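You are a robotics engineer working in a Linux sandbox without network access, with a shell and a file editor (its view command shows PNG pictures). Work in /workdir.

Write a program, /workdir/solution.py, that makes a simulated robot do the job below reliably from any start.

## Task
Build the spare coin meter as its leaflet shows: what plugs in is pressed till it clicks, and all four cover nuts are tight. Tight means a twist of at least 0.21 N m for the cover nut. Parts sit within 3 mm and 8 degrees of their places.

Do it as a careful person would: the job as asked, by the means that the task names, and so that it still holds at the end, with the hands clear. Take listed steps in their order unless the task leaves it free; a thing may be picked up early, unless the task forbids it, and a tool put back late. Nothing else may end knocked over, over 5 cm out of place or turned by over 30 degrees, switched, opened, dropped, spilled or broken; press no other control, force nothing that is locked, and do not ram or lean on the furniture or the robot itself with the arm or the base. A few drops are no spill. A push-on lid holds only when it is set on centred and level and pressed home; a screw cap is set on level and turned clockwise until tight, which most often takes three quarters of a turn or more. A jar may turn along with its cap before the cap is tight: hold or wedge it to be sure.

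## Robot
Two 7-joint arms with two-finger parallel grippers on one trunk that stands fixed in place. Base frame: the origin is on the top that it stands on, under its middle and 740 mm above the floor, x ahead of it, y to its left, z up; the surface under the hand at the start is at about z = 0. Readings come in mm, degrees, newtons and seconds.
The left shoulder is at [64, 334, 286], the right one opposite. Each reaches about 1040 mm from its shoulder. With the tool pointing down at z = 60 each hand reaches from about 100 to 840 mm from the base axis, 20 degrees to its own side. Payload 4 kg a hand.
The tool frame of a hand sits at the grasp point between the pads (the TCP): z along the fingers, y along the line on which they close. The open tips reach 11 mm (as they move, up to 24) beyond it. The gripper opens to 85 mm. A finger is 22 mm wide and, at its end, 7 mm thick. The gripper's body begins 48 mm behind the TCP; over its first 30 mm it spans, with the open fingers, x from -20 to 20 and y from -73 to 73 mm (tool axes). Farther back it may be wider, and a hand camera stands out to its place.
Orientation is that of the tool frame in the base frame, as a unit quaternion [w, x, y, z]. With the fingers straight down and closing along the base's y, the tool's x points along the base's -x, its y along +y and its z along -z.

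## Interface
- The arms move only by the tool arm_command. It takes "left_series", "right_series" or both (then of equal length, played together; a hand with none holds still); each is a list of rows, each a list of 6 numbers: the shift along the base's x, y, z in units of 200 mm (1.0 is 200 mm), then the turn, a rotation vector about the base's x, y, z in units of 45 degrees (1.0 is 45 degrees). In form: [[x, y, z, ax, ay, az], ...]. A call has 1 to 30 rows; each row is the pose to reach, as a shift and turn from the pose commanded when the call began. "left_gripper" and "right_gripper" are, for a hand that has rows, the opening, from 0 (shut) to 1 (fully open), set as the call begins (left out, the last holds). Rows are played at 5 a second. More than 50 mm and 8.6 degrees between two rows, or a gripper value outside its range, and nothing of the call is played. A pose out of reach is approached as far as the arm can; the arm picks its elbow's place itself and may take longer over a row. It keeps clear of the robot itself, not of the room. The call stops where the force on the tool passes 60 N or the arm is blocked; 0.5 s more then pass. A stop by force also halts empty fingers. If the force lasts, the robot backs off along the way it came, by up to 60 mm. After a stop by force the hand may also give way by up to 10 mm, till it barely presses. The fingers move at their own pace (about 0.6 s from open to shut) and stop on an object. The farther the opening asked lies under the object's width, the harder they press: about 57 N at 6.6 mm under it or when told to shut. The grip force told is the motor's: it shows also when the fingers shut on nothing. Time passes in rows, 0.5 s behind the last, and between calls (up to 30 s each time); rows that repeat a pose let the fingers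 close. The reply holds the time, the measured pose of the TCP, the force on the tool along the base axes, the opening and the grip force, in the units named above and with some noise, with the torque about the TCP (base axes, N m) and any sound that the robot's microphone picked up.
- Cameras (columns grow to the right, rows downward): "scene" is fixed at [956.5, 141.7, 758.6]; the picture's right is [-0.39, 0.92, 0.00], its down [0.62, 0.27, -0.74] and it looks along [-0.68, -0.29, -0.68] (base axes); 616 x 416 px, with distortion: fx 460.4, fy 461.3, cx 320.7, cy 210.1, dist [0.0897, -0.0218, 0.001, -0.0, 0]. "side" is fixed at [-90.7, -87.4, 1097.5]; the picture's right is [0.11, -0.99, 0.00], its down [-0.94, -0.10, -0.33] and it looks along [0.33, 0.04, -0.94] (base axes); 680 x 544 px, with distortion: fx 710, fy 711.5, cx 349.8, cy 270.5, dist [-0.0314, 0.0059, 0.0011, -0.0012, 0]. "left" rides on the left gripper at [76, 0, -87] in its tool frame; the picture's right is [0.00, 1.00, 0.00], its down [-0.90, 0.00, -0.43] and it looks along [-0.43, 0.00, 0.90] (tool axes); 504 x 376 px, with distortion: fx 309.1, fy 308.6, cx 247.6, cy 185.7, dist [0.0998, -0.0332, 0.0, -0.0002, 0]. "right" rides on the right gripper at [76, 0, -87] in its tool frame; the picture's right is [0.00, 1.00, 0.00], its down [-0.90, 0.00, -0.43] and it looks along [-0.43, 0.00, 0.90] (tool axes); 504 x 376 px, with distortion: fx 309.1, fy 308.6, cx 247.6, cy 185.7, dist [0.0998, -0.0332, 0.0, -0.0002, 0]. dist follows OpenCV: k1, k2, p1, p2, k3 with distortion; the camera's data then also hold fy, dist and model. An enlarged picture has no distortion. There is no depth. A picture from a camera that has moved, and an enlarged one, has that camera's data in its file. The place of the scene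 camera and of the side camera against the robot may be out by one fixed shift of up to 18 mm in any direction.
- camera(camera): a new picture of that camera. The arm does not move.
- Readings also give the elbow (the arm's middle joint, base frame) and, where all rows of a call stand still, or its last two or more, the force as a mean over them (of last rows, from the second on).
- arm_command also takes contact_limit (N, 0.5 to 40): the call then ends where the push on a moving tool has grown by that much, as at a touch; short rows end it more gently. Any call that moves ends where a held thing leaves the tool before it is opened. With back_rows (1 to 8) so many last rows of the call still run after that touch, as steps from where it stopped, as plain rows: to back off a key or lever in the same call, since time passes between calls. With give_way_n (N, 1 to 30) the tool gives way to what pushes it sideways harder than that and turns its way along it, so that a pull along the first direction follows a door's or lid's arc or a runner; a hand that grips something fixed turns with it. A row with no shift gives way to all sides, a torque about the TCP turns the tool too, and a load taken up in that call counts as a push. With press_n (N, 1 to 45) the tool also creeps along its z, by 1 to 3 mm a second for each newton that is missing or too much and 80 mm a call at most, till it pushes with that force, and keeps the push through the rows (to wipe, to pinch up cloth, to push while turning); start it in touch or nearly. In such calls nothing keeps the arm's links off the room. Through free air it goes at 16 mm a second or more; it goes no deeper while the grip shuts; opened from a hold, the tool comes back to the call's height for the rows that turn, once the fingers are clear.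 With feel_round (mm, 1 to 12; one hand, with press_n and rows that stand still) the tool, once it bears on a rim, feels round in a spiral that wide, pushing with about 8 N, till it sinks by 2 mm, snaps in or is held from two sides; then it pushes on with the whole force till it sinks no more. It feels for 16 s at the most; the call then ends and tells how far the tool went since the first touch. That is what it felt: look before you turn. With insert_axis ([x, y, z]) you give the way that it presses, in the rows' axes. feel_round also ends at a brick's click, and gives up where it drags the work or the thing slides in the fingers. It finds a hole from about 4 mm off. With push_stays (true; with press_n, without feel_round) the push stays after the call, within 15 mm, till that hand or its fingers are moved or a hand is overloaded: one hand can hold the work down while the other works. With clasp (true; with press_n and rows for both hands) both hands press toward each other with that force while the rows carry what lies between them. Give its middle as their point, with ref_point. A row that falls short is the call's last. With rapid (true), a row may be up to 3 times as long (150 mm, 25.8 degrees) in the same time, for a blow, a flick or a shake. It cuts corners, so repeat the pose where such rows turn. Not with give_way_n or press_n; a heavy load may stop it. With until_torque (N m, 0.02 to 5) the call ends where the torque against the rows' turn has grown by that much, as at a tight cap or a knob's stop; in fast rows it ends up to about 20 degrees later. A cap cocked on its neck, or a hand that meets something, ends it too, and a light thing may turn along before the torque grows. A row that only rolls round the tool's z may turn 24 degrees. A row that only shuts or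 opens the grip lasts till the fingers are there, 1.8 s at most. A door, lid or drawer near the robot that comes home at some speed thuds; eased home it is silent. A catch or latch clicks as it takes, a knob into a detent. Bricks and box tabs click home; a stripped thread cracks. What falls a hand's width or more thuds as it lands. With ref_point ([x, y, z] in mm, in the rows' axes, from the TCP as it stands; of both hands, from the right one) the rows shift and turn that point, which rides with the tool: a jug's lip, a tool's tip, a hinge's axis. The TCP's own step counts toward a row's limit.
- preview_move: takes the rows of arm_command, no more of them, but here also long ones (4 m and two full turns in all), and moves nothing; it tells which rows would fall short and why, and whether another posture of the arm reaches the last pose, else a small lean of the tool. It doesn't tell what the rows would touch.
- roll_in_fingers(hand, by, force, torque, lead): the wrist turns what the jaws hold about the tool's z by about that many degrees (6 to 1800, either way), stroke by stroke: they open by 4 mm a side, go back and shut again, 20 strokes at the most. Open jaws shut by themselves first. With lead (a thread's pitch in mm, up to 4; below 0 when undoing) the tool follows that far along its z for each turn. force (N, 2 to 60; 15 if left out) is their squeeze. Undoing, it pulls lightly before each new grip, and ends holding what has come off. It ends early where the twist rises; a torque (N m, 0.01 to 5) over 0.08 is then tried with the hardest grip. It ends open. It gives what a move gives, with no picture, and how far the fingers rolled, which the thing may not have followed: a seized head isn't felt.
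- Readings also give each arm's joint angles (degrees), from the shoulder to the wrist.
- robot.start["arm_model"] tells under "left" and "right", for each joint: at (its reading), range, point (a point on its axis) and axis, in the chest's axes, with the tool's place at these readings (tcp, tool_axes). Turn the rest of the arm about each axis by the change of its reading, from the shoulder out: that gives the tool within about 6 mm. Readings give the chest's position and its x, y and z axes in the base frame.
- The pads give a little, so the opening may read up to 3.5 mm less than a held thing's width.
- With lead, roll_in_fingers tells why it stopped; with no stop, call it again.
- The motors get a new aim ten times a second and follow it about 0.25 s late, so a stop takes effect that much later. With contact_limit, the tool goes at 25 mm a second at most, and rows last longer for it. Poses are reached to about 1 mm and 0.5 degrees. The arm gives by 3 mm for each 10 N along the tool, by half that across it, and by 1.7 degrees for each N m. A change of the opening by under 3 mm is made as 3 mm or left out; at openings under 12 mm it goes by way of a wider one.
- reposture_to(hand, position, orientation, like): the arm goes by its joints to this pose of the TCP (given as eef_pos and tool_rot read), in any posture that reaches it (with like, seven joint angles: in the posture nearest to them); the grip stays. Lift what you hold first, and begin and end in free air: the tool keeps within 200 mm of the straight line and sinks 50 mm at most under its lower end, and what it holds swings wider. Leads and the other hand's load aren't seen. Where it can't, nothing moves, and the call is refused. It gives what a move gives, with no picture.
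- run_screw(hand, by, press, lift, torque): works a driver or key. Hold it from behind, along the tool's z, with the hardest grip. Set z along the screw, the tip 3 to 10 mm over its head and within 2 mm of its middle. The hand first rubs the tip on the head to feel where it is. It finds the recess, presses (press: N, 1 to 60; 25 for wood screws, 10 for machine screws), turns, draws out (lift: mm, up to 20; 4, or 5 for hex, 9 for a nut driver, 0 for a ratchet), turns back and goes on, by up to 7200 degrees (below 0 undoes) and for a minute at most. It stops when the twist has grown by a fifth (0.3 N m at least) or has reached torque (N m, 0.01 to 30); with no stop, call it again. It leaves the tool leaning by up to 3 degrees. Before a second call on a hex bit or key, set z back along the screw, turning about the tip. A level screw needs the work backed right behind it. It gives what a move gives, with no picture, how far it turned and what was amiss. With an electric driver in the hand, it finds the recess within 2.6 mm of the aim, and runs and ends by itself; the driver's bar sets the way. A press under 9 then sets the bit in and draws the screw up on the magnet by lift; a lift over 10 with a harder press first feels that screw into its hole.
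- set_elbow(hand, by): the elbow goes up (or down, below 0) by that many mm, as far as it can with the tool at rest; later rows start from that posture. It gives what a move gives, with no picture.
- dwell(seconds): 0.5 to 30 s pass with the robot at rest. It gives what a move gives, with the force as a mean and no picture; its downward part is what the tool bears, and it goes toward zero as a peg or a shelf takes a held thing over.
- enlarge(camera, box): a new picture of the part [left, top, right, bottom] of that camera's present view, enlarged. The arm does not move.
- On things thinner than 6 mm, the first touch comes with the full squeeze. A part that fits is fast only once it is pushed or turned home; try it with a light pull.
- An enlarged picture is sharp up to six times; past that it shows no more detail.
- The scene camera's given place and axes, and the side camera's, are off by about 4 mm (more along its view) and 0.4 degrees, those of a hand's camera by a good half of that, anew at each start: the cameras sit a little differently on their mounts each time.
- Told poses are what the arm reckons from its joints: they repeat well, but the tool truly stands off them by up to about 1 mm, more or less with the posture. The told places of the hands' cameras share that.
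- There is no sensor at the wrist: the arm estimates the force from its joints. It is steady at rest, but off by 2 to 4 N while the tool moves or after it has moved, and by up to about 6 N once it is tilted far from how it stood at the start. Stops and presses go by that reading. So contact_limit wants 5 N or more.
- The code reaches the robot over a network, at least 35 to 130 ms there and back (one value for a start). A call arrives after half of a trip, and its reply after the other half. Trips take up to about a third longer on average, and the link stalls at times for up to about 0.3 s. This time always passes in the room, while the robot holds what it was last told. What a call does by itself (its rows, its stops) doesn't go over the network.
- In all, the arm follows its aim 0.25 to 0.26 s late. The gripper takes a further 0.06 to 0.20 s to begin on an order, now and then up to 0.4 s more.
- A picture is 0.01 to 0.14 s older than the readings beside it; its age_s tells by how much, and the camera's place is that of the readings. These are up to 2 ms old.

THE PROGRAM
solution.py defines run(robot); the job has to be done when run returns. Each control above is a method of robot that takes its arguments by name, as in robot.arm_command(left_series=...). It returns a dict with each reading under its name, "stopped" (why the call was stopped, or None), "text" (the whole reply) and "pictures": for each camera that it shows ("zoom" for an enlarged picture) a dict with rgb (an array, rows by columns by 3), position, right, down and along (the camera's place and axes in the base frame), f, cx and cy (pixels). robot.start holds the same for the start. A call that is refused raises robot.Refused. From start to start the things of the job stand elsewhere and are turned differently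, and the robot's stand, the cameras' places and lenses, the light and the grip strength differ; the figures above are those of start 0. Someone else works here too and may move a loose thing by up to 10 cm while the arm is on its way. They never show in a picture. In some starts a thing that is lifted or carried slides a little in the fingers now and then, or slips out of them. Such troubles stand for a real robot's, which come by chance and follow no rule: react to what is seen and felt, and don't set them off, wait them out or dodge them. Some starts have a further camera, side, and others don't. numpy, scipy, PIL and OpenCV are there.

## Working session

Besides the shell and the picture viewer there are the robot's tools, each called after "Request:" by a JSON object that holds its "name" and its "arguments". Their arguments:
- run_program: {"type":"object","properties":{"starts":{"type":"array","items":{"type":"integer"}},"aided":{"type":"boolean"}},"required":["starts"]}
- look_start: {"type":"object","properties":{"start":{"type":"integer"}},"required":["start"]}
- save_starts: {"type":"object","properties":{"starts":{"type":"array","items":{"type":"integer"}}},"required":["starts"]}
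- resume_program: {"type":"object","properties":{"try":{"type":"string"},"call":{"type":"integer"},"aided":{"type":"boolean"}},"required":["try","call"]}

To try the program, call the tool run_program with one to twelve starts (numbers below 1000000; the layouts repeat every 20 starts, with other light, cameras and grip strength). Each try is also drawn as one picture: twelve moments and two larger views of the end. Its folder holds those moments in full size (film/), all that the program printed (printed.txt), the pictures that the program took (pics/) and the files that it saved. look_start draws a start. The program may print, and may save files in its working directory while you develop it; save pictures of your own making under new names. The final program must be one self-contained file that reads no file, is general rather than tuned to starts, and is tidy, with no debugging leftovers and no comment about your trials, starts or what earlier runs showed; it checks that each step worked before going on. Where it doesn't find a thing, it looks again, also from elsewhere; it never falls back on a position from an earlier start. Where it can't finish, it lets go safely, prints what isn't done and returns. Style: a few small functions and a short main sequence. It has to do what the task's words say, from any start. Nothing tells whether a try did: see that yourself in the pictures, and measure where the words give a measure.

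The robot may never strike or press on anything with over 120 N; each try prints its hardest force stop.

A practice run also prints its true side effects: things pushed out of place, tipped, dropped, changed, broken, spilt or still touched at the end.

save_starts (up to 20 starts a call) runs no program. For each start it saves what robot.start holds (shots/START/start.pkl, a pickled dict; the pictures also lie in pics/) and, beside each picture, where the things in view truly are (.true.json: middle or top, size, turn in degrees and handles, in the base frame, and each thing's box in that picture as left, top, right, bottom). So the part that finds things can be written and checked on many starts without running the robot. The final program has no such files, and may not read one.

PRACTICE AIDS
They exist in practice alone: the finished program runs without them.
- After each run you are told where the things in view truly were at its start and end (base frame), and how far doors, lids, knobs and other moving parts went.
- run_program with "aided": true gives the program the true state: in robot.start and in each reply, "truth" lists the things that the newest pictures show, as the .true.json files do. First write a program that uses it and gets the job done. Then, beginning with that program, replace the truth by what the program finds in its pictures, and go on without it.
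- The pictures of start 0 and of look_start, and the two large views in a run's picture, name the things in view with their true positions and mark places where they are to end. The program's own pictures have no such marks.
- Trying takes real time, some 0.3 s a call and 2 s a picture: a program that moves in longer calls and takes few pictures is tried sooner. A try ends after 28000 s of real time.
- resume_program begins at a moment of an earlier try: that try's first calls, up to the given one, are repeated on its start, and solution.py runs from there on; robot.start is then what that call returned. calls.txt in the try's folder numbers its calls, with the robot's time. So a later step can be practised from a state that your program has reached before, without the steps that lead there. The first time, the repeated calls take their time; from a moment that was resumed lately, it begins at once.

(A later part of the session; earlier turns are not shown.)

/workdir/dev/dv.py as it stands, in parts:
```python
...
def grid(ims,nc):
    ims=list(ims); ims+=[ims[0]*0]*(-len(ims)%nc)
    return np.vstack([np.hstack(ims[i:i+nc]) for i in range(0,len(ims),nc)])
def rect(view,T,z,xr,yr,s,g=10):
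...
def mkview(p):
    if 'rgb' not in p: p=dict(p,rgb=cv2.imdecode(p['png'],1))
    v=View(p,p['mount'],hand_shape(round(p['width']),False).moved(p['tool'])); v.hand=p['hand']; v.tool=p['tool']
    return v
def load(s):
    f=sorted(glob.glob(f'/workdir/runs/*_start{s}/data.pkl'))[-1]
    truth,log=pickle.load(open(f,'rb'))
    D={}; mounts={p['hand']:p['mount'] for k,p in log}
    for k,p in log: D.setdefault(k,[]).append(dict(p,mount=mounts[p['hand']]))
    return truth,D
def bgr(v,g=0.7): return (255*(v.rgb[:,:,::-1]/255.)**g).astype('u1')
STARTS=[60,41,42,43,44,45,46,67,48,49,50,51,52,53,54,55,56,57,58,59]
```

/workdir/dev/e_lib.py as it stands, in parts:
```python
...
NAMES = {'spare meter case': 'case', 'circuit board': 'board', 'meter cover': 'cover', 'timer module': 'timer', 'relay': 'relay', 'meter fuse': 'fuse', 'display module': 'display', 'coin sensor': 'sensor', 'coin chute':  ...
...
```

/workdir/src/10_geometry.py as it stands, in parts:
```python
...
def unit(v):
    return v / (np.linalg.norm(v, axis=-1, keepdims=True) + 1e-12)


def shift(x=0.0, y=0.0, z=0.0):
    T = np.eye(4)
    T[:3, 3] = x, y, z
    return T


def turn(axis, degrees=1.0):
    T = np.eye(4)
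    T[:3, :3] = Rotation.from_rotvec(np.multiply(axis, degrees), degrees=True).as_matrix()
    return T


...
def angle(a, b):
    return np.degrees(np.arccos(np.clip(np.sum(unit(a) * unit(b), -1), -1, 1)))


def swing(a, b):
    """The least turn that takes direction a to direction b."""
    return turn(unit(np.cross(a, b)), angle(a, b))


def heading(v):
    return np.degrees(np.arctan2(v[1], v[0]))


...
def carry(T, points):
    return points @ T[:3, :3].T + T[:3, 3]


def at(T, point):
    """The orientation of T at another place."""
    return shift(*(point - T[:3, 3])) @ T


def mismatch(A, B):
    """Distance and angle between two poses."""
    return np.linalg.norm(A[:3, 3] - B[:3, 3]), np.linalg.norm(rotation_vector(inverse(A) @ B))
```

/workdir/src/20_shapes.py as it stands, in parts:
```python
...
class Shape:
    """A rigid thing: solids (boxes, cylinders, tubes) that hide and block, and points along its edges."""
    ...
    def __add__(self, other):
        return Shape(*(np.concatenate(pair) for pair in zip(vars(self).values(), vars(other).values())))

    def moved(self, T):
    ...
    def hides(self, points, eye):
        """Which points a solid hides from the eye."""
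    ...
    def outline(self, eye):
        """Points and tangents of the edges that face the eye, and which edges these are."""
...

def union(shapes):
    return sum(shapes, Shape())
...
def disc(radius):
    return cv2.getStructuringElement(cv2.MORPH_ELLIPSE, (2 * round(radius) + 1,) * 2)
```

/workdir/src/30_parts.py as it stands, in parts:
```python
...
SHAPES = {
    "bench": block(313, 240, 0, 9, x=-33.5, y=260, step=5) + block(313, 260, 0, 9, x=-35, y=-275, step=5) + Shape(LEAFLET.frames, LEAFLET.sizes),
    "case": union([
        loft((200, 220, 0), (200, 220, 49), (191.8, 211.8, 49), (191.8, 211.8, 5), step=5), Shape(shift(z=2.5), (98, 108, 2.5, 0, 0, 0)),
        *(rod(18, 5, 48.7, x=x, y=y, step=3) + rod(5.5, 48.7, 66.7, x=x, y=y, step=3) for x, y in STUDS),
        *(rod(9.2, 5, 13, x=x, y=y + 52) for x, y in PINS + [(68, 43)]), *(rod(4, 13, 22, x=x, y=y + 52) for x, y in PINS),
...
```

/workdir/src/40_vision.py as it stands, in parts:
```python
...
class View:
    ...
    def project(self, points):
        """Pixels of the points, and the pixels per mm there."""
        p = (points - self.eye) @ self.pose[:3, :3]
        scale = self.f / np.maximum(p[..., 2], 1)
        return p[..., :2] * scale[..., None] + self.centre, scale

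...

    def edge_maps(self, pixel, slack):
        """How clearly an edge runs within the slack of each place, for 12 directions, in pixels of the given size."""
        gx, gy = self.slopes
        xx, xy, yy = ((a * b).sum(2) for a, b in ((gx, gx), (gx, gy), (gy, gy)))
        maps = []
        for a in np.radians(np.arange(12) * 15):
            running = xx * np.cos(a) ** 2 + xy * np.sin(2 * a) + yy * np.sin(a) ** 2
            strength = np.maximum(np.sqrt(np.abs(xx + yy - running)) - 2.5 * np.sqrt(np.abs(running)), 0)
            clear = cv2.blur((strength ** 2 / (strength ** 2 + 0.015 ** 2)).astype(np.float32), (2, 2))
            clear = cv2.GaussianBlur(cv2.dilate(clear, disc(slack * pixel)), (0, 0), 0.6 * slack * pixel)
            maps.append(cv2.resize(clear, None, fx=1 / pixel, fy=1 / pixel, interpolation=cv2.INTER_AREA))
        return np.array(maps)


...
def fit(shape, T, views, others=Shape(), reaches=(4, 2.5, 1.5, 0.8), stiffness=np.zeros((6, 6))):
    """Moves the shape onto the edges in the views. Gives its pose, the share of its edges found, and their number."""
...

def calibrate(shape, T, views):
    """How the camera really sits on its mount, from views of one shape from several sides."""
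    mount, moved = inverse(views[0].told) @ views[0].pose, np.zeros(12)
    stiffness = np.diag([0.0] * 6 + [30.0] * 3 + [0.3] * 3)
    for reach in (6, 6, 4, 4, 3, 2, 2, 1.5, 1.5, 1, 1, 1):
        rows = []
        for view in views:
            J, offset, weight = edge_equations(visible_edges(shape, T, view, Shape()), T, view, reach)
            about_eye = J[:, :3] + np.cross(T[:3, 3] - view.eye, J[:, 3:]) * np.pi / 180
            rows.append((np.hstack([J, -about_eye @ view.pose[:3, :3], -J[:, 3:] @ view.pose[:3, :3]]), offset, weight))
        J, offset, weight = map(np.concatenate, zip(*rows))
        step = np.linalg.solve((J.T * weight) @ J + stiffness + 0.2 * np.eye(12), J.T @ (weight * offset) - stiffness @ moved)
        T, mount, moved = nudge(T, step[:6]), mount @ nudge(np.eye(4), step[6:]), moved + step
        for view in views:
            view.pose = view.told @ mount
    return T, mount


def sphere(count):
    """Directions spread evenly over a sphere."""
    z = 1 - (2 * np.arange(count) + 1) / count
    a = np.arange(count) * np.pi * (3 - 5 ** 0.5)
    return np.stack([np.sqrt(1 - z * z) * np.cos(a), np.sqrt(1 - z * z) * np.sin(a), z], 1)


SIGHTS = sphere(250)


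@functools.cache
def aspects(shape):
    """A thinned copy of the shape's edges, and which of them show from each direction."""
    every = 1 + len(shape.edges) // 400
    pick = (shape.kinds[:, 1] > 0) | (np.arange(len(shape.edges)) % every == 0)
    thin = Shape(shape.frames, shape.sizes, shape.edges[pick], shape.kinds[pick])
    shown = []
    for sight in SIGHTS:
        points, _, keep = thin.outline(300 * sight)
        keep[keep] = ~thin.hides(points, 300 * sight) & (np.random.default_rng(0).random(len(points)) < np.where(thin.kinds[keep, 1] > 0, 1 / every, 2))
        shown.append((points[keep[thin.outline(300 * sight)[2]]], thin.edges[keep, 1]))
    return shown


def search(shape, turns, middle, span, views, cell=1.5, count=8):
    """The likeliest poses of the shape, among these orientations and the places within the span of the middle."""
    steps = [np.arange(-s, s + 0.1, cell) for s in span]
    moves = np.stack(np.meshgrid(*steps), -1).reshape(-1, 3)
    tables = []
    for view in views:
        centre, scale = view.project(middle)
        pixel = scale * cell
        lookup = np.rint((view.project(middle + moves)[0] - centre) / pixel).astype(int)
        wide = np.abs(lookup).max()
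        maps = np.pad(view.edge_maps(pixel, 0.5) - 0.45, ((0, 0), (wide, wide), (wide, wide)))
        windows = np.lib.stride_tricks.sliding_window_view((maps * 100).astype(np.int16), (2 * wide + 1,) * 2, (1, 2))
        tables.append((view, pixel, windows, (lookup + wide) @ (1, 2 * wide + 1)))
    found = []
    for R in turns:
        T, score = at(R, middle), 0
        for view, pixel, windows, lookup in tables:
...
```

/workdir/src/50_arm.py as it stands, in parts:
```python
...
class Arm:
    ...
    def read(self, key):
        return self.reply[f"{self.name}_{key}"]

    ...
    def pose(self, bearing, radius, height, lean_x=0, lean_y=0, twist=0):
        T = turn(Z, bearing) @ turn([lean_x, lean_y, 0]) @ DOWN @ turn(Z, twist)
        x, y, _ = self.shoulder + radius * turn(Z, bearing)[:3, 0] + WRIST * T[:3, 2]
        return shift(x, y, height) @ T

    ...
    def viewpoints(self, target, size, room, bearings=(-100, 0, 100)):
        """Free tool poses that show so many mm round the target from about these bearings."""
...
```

```bash
cd /workdir
echo "STARTS=[60,41,42,43,44,45,46,67,48,49,50,51,52,53,54,55,56,57,58,59]" >> dev/dv.py
cat > dev/k4.py <<'E'
exec(open('/workdir/dev/dv.py').read())
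def ortho(v,z,s=1.0):
    U,V=np.meshgrid(np.arange(-60,640,s),np.arange(620,-500,-s))
    px=v.project(np.stack([U,V,U*0+z],-1))[0].astype('f4')
    free=np.ones(v.rgb.shape[:2],'u1')
    for f,sz in zip(v.blind.frames,v.blind.sizes):
        c=carry(f,np.array(list(itertools.product((-1,1),repeat=3)))*(sz[:3]+2))
        if ((c-v.eye)@v.pose[:3,2]).min()>5: cv2.fillConvexPoly(free,cv2.convexHull(v.project(c)[0].astype('i4')),0)
    im=cv2.remap(v.rgb,px,None,cv2.INTER_LINEAR).astype('f4'); m=cv2.remap(free,px,None,cv2.INTER_NEAREST)
    im[m==0]=np.nan
    return im
out=[]
for s in map(int,sys.argv[1:]):
    t,D=load(s)
    O=np.array([ortho(mkview(p),20,1.5) for p in D['survey']])
    n=(~np.isnan(O[...,0])).sum(0)
    M=np.nan_to_num(np.nanmedian(O,0))
    out.append((255*(M[:,:,::-1]/255)**.8).astype('u1'))
out.append(cv2.applyColorMap((np.minimum(n,6)*40).astype('u1'),cv2.COLORMAP_JET))
cv2.imwrite('/workdir/dev/m.png',grid(out,3))
E
python3 dev/k4.py 60 42 45 52 58 2>&1 | grep -v -i warn
```

```text
  M=np.nan_to_num(np.nanmedian(O,0))
```

View /workdir/dev/m.png

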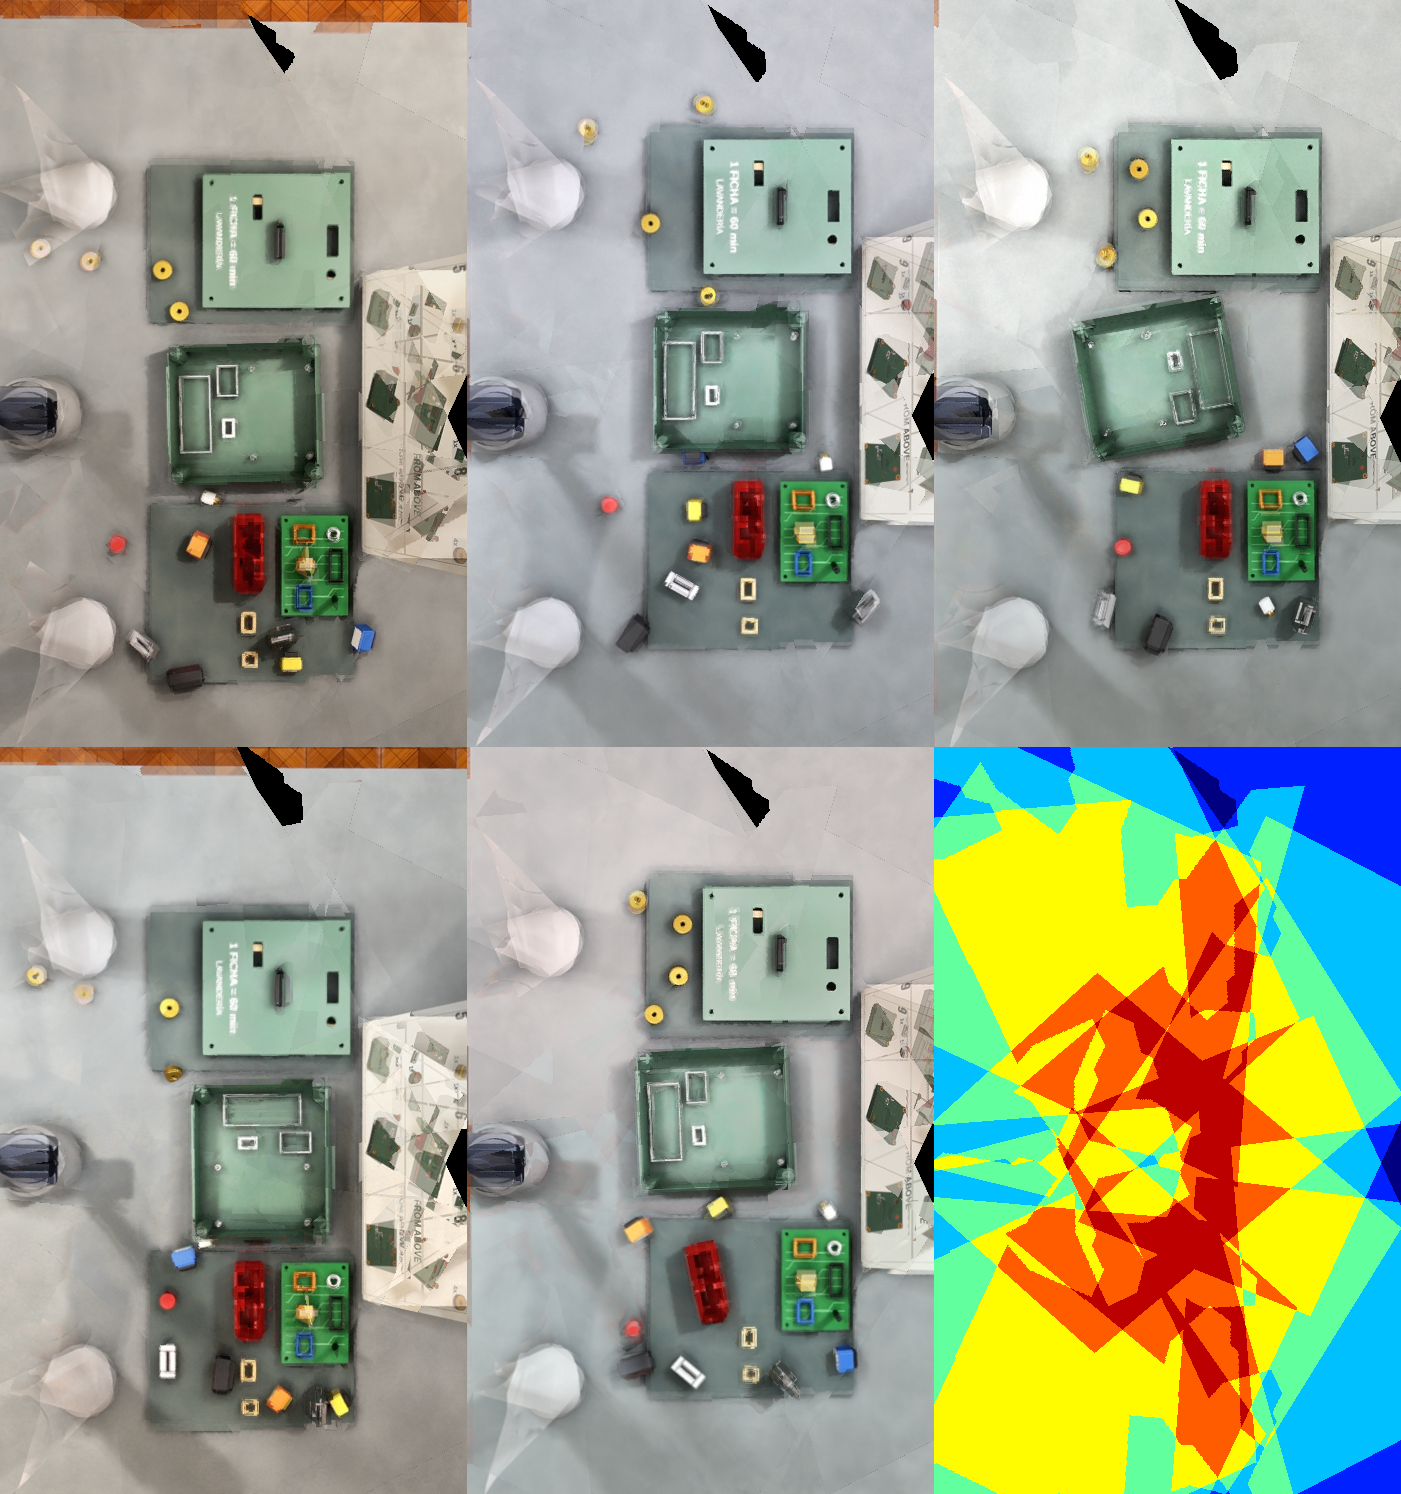

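```bash
cd /workdir && cat > dev/k5.py <<'E'
exec(open('/workdir/dev/dv.py').read())
def crop(v,P,mm,out=380):
    c,s=v.project(np.array(P,float)); k=out/(mm*s)
    M=np.array([[k,0,out/2-k*c[0]],[0,k,out/2-k*c[1]]])
    return cv2.warpAffine(bgr(v,.6),M,(out,out),flags=cv2.INTER_CUBIC)
if __name__=='__main__':
    ims=[]
    for a in sys.argv[2:]:
        name,s,*idx=a.split(':')
        t,D=load(int(s))
        for k in D:
            if isinstance(k,tuple) and k[0]==name:
                ims+=[crop(mkview(p),k[1:],62) for i,p in enumerate(D[k]) if not idx or str(i) in idx[0]]
                if idx: break
    cv2.imwrite('/workdir/dev/m.png',grid(ims,int(sys.argv[1])))
E
python3 dev/k5.py 4 chute:41:01 chute:43:02 chute:56:012 chute:42:0 mouthpiece:41:01 mouthpiece:45:02
```

```text
(no output)
```

View /workdir/dev/m.png

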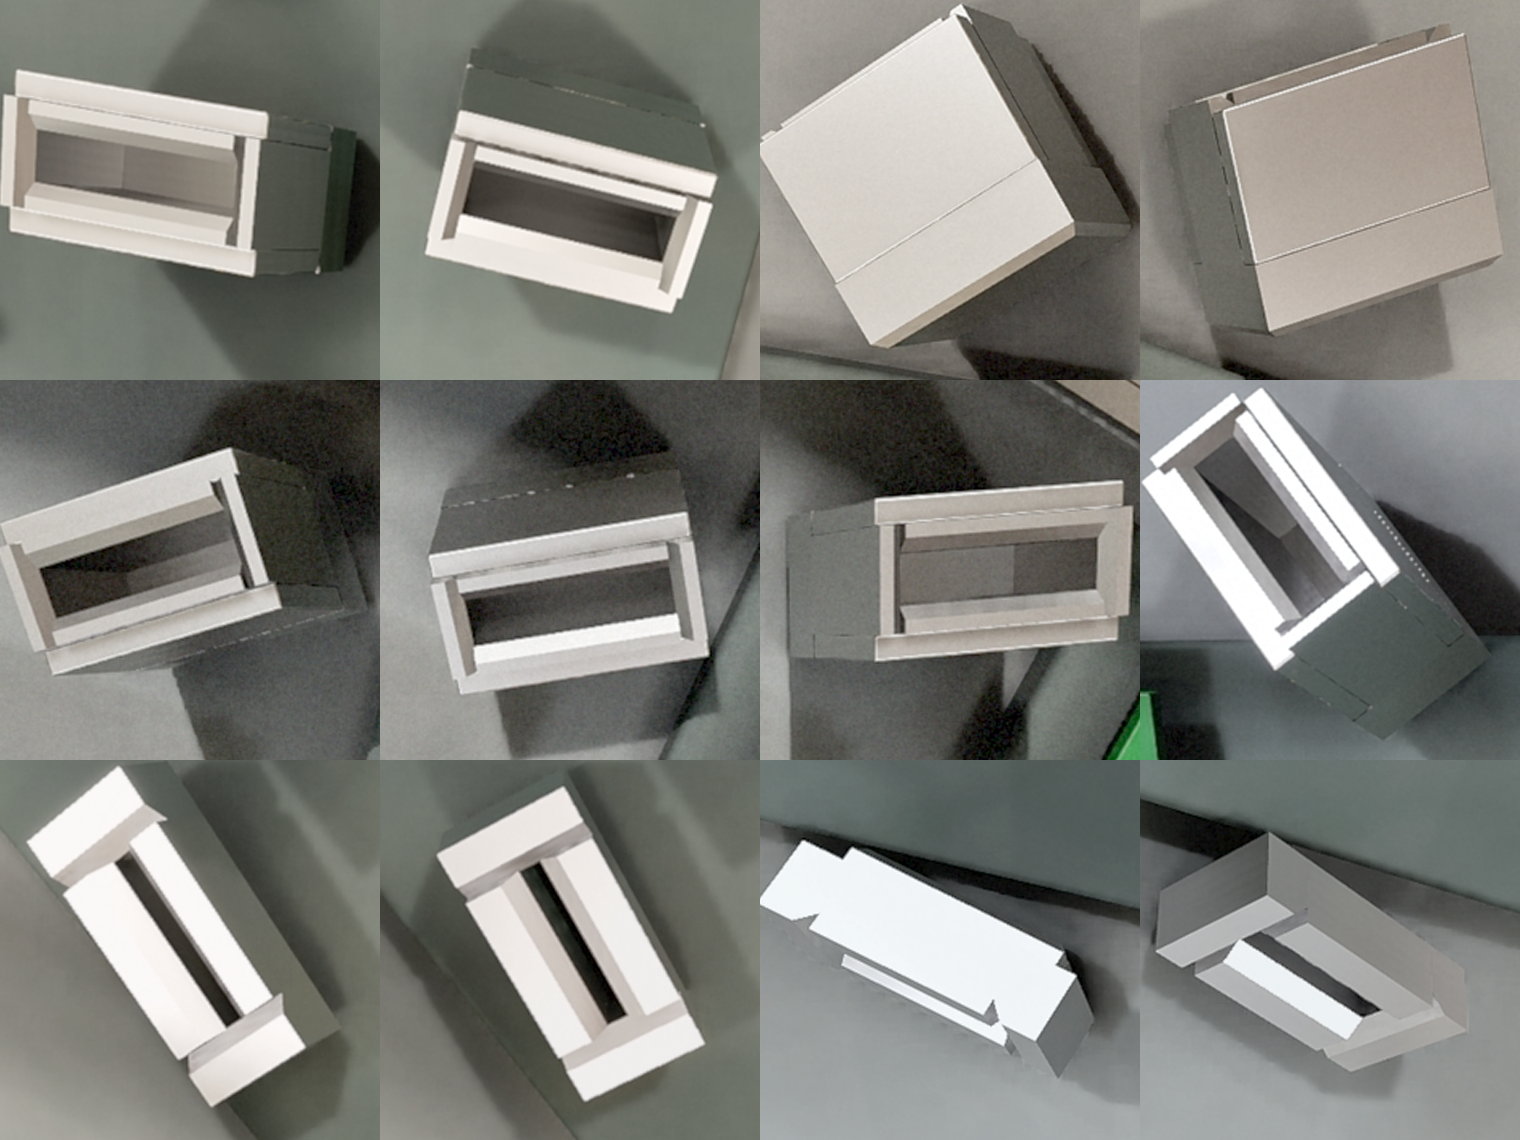

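```bash
cd /workdir && python3 - <<'E'
s=open('src/40_vision.py').read()
a=s.index('def calibrate('); 
s=s[:a]+'''def sphere(count):
    """Directions spread evenly over a sphere."""
    z = 1 - (2 * np.arange(count) + 1) / count
    a = np.arange(count) * np.pi * (3 - 5 ** 0.5)
    return np.stack([np.sqrt(1 - z * z) * np.cos(a), np.sqrt(1 - z * z) * np.sin(a), z], 1)


SIGHTS = np.vstack([Z, sphere(250)])


@functools.cache
def aspect(shape, sight):
    """Some points and tangents of the edges that show from far off in one of the SIGHTS."""
    eye = shape.middle + 2000 * SIGHTS[sight]
    points, tangents, _ = shape.outline(eye)
    shown = ~shape.hides(points, eye) & (angle(tangents, SIGHTS[sight]) % 165 > 15)
    every = 1 + len(shape.edges) // 400
    return points[shown][::every], tangents[shown][::every]


def search(shape, turns, middle, span, views, cell=1.5, count=8):
    """The likeliest poses of the shape with one of these orientations and its middle within the span of that place."""
    moves = np.stack(np.meshgrid(*(np.arange(-(s // cell), s // cell + 1) * cell for s in span)), -1).reshape(-1, 3)
    tables = []
    for view in views:
        centre, scale = view.project(middle)
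        lookup = np.rint((view.project(middle + moves)[0] - centre) / (scale * cell)).astype(int)
        u, v = np.abs(lookup).max(0)
        maps = np.pad(100 * view.edge_maps(scale * cell) - 45, ((0, 0), (v, v), (u, u))).astype(np.int16)
        windows = np.lib.stride_tricks.sliding_window_view(maps, (2 * v + 1, 2 * u + 1), (1, 2))
        tables.append((view, scale * cell, windows, (lookup + (u, v)) @ (1, 2 * u + 1)))
    found = []
    for R in turns:
        T, score = at(R, middle) @ shift(*-shape.middle), 0
        for view, pixel, windows, lookup in tables:
            points, tangents = aspect(shape, np.argmax(SIGHTS @ ((view.eye - middle) @ R[:3, :3])))
            pixels, ahead = view.project(carry(T, np.array([points, points + tangents])))[0]
            way = np.rint(heading((ahead - pixels).T) / 15).astype(int) % 12
            u, v = np.clip((pixels + 0.5) / pixel, 0, np.array(windows.shape[2:0:-1]) - 1).astype(int).T
            score = score + windows[way, v, u].sum(0, dtype=np.int16).ravel()[lookup].astype(int)
        score[shape.edges[:, 0].dot(T[2, :3]).min() + T[2, 3] + moves[:, 2] < -4] = -10 ** 6
        found.append((score.max(), shift(*moves[score.argmax()]) @ T))
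    best = []
    for _, T in sorted(found, key=lambda pair: -pair[0]):
        if len(best) < count and all(mismatch(T, other)[0] > 6 or mismatch(T, other)[1] > 25 for other in best):
            best.append(T)
    return best
'''
s=s.replace('''    def edge_maps(self, pixel, slack):
        """How clearly an edge runs within the slack of each place, for 12 directions, in pixels of the given size."""''','''    def edge_maps(self, pixel):
        """How clearly an edge runs through each place, for 12 directions, in pixels of the given size."""''')
s=s.replace("cv2.dilate(clear, disc(slack * pixel)), (0, 0), 0.6 * slack * pixel)","cv2.dilate(clear, disc(pixel / 2)), (0, 0), 0.3 * pixel)")
open('src/40_vision.py','w').write(s)
s=open('src/20_shapes.py').read()
s=s.replace('''        return Shape(*(np.concatenate(pair) for pair in zip(vars(self).values(), vars(other).values())))
''','''        return Shape(*(np.concatenate([getattr(self, key), getattr(other, key)]) for key in ("frames", "sizes", "edges", "kinds")))

    @functools.cached_property
    def middle(self):
        return (self.edges[:, 0].min(0) + self.edges[:, 0].max(0)) / 2
''')
s=s.replace('''def union(shapes):''','''def wire(*corners, step=2.0):
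    """Sharp edges from corner to corner, and their mirror images in x and y."""
    edges = []
    for signs in itertools.product((1, -1), (1, -1), (1,)):
        for a, b in zip(np.multiply(corners, signs), np.multiply(corners[1:], signs)):
            n = max(1, round(np.linalg.norm(b - a) / step))
            edges.extend((a + (b - a) * (j + 0.5) / n, unit(b - a), Z, -Z) for j in range(n))
    return Shape(edges=edges, kinds=np.zeros((len(edges), 2)))


def union(shapes):''')
open('src/20_shapes.py','w').write(s)
E
cat >> dev/dv.py <<'E'
ROUND=('fuse','nut','cap')
@functools.cache
def tumbles(kind):
    if kind in ROUND: ups=[(np.sin(a),0,np.cos(a)) for a in np.radians(np.arange(0,181,15))]
    else: ups=[Z,X,Y,*(u for u in sphere(110) if u[0]>0)]
    out=[]
    for u in ups+[-Z]*(kind not in ROUND):
        R=swing(np.array(u)+1e-6,Z); flat=abs(u[2])>.999
        out+=[turn(Z,a)@R for a in range(0,(1 if kind in ROUND else 180) if flat else 360,12)]
    return out
def tilt(T): return angle(T[:3,2],Z)
def locate(kind,P,views,others=Shape(),span=(9,9,9),shape=None):
    sh=shape or SHAPES[kind]
    c=search(sh,tumbles(kind),np.array(P,float),span,views)
    r=[fit(sh,T,views,others,reaches=(2.5,1.5,.8)) for T in c]
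    return sorted(r,key=lambda f:-(f[1]-.25)*f[2])
E
cat > dev/k6.py <<'E'
exec(open('/workdir/dev/k5.py').read().split("if __name")[0])
ims=[]
for name,s,z in (('chute',41,38),('chute',46,38),('mouthpiece',41,17),('mouthpiece',52,17)):
    t,D=load(s)
    k=[k for k in D if k[0]==name][0]; V=[mkview(p) for p in D[k]]
    t0=time.time(); r=locate(name,k[1:],V); T=r[0][0]; print(name,k,carry(T,SHAPES[name].middle),tilt(T),[round(f[1],2) for f in r],time.time()-t0)
    T=shift(*T[:2,3],9)@turn(Z,heading(T[:3,0]))
    for v in V[:2]: ims.append(rect(v,T,z,(-27,27),(-14,14),13,2))
cv2.imwrite('/workdir/dev/m.png',grid(ims,2))
E
python3 dev/k6.py
```

```text
chute ('chute', 417.0, -260.0, 28.0) [ 418.97 -259.35   28.32] 1.981132895331235 [np.float64(0.37), np.float64(0.4), np.float64(0.32), np.float64(0.32), np.float64(0.27), np.float64(0.27), np.float64(0.25), np.float64(0.22)] 1.18821382522583
chute ('chute', 461.0, -212.0, 28.0) [ 462.57 -211.36   25.48] 179.7662444561928 [np.float64(0.48), np.float64(0.29), np.float64(0.28), np.float64(0.23), np.float64(0.23), np.float64(0.22), np.float64(0.21), np.float64(0.2)] 0.9682650566101074
mouthpiece ('mouthpiece', 173.0, -167.0, 18.0) [ 175.08 -165.83   15.09] 4.662042928198799 [np.float64(0.46), np.float64(0.45), np.float64(0.41), np.float64(0.26), np.float64(0.24), np.float64(0.23), np.float64(0.23), np.float64(0.17)] 1.1966404914855957
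mouthpiece ('mouthpiece', 190.0, -300.0, 18.0) [ 190.87 -300.51   16.23] 0.5541595848597721 [np.float64(0.54), np.float64(0.54), np.float64(0.39), np.float64(0.34), np.float64(0.23), np.float64(0.2), np.float64(0.2), np.float64(0.19)] 0.9501612186431885
```

View /workdir/dev/m.png

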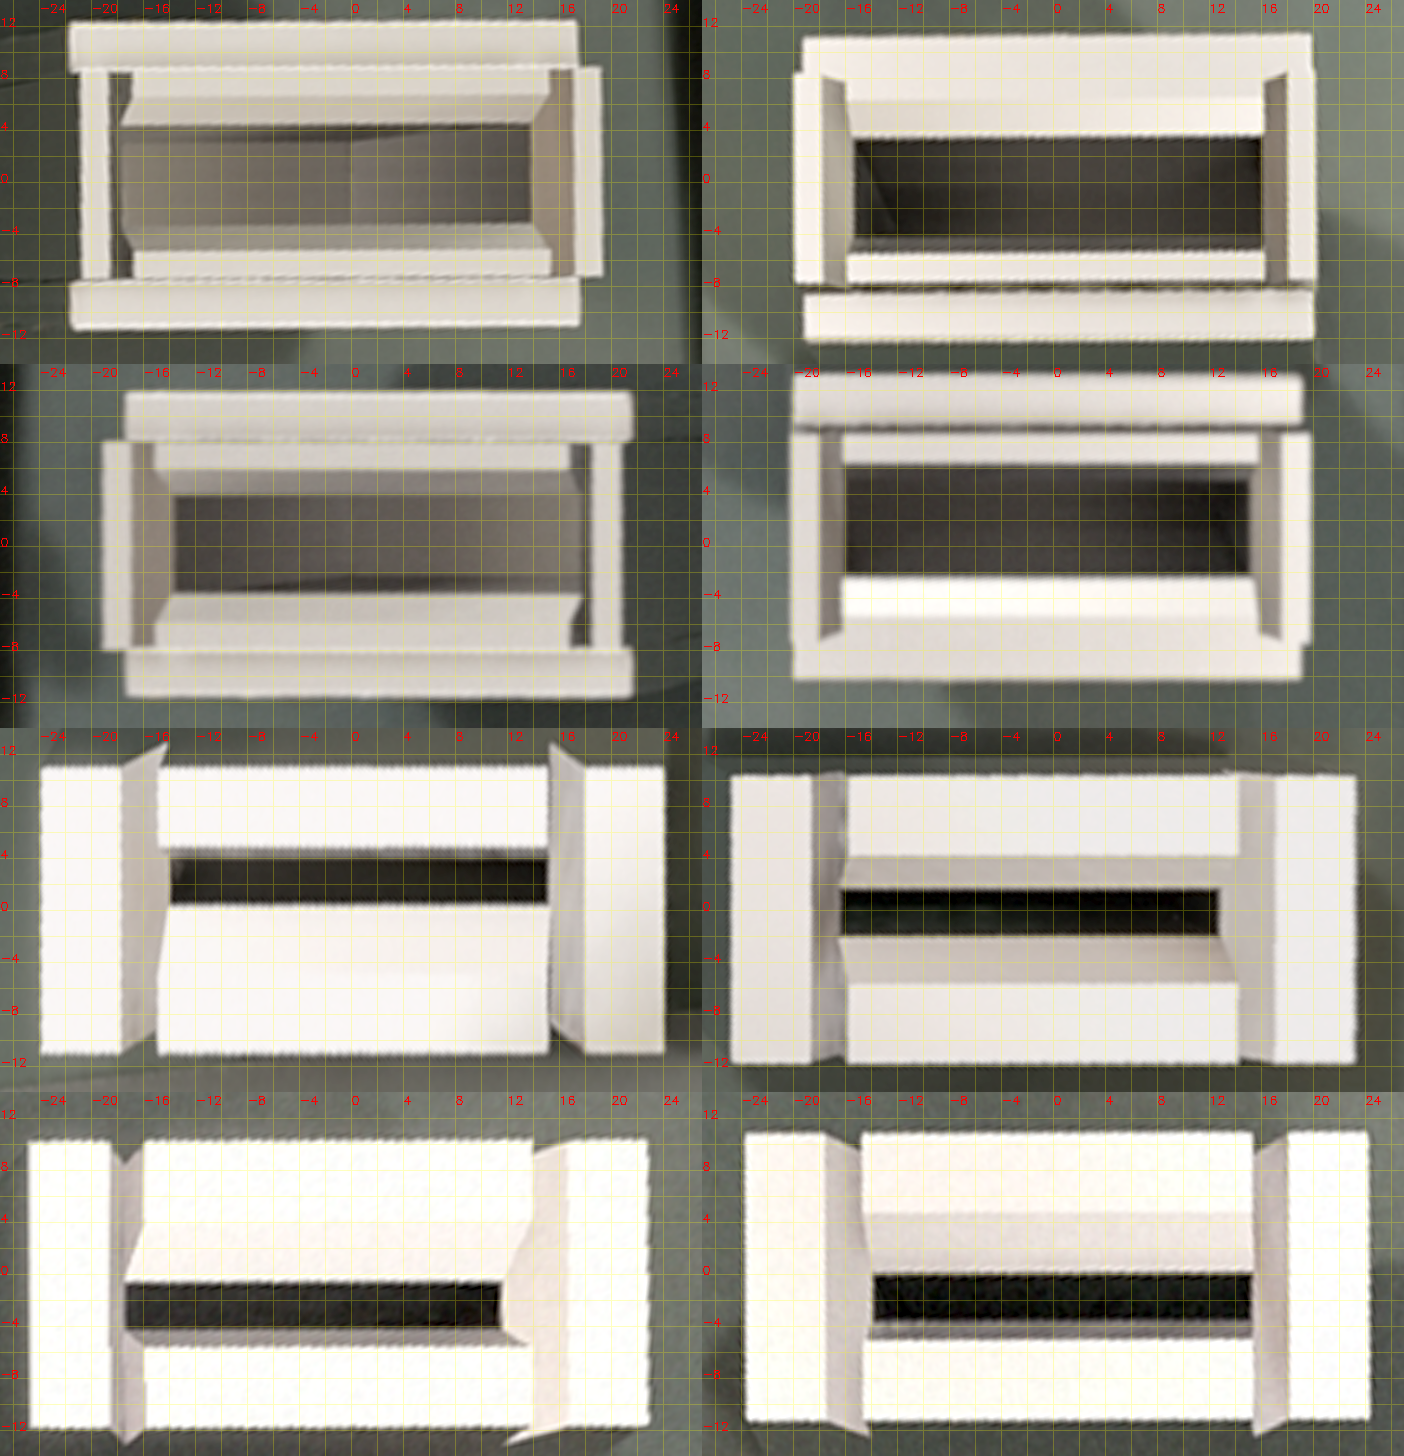

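```bash
cd /workdir && python3 - <<'E'
exec(open('/workdir/dev/k5.py').read().split("if __name")[0])
from collections import defaultdict
tl=defaultdict(list); nuts=[]
for s in STARTS:
    t,D=load(s)
    for x in t:
        if x['tilt']: tl[NAMES[x['name']]].append((s,x['tilt']))
for k in tl: print(k,tl[k])
ims=[]
def add(s,name,idx,mm=46,near=None):
    t,D=load(s)
    k=[k for k in D if k[0]==name and (near is None or abs(k[1]-near)<2)][0]
    for i in idx: ims.append(crop(mkview(D[k][i]),k[1:],mm,300))
add(43,'nut',(0,1,2),near=201); add(52,'nut',(0,2),near=198); add(41,'cap',(0,2),40); add(45,'fuse',(0,1,2),40); add(48,'mouthpiece',(0,1,2),60); add(59,'mouthpiece',(0,2),60)
cv2.imwrite('/workdir/dev/m.png',grid(ims,5))
E
```

```text
relay [(60, 90), (42, 90), (45, 90), (46, 90), (67, 180), (48, 90), (49, 90), (50, 90), (51, 90), (52, 90), (53, 90), (54, 76), (55, 90), (56, 90), (57, 90), (58, 81), (59, 90)]
timer [(60, 58), (42, 180), (45, 90), (46, 87), (50, 90), (51, 90), (52, 90), (54, 90), (55, 90), (56, 90), (57, 90), (58, 90)]
display [(60, 90), (41, 90), (42, 90), (43, 90), (44, 90), (45, 90), (46, 90), (67, 90), (48, 90), (50, 90), (52, 90), (53, 90), (54, 90), (55, 90), (56, 90), (57, 90), (58, 87), (59, 90)]
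fuse [(60, 90), (41, 90), (42, 90), (44, 90), (45, 90), (46, 90), (67, 90), (48, 90), (49, 90), (50, 90), (51, 90), (52, 90), (53, 90), (54, 90), (56, 90), (58, 90), (59, 90)]
sensor [(60, 90), (42, 90), (43, 90), (44, 90), (45, 90), (46, 90), (67, 90), (48, 90), (49, 90), (50, 106), (51, 94), (52, 90), (53, 90), (55, 90), (56, 90), (57, 90), (58, 105), (59, 90)]
mouthpiece [(60, 30), (45, 42), (67, 17), (48, 42), (49, 42), (56, 24), (59, 19)]
chute [(42, 22), (43, 90)]
nut [(42, 18), (43, 39), (44, 15), (45, 16), (46, 44), (49, 52), (50, 17), (50, 16), (51, 50), (52, 57), (53, 17), (56, 15)]
board [(67, 10)]Traceback (most recent call last):
  File "<stdin>", line 14, in <module>
  File "<stdin>", line 13, in add
IndexError: list index out of range
```

View /workdir/dev/m.png

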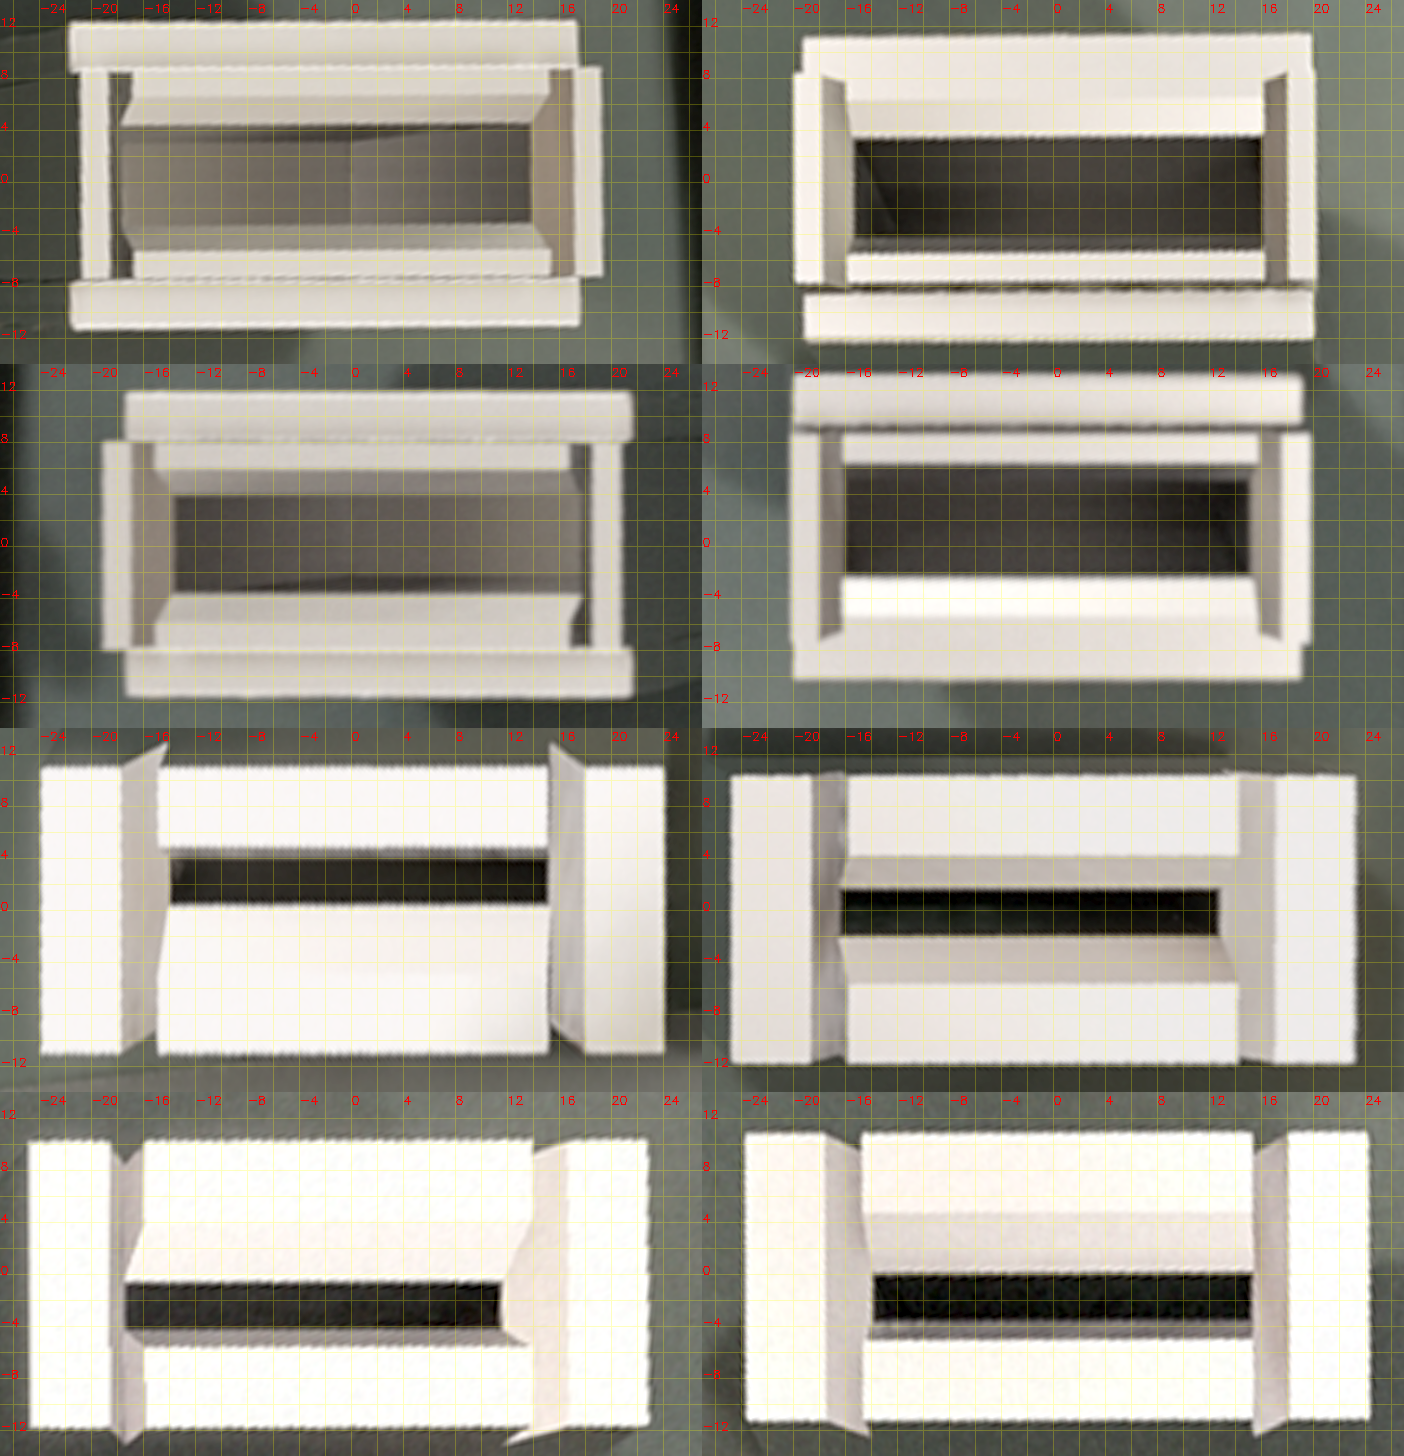

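```bash
cd /workdir
python3 - <<'E'
exec(open('/workdir/dev/k5.py').read().split("if __name")[0])
ims=[]
for s in STARTS:
    t,D=load(s)
    few=[(k,len(D.get(k,[]))) for k in ((NAMES[x['name']],*x['centre']) for x in t) if len(D.get(k,[]))<3]
    if few: print(s,few)
def add(s,name,idx,mm=46,near=None):
    t,D=load(s)
    k=[k for k in D if k[0]==name and (near is None or abs(k[1]-near)<2)][0]
    for i in idx: ims.append(crop(mkview(D[k][min(i,len(D[k])-1)]),k[1:],mm,280))
add(43,'nut',(0,1,2),near=201); add(52,'nut',(0,2),near=198); add(41,'cap',(0,2),40); add(45,'fuse',(0,1,2),40); add(48,'mouthpiece',(0,1,2),60); add(59,'mouthpiece',(0,2),60)
cv2.imwrite('/workdir/dev/m2.png',grid(ims,5))
E
```

```text
60 [(('nut', -4.0, 250.0, 7.0), 2), (('nut', 72.0, 230.0, 7.0), 2), (('cap', 112.0, -196.0, 8.0), 2)]
41 [(('nut', 39.0, 411.0, 7.0), 2), (('cap', 115.0, -110.0, 8.0), 2)]
44 [(('nut', 114.0, 187.0, 7.0), 2)]
67 [(('nut', 82.0, 172.0, 7.0), 2)]
49 [(('nut', 113.0, 191.0, 7.0), 2)]
51 [(('nut', 52.0, 234.0, 7.0), 2)]
52 [(('nut', -11.0, 281.0, 7.0), 1), (('nut', 61.0, 251.0, 7.0), 2)]
53 [(('nut', 96.0, 239.0, 7.0), 2)]
55 [(('nut', 76.0, 186.0, 7.0), 2)]
56 [(('nut', 72.0, 216.0, 7.0), 2)]
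57 [(('nut', 68.0, 251.0, 7.0), 1), (('nut', 125.0, 179.0, 7.0), 2)]
```

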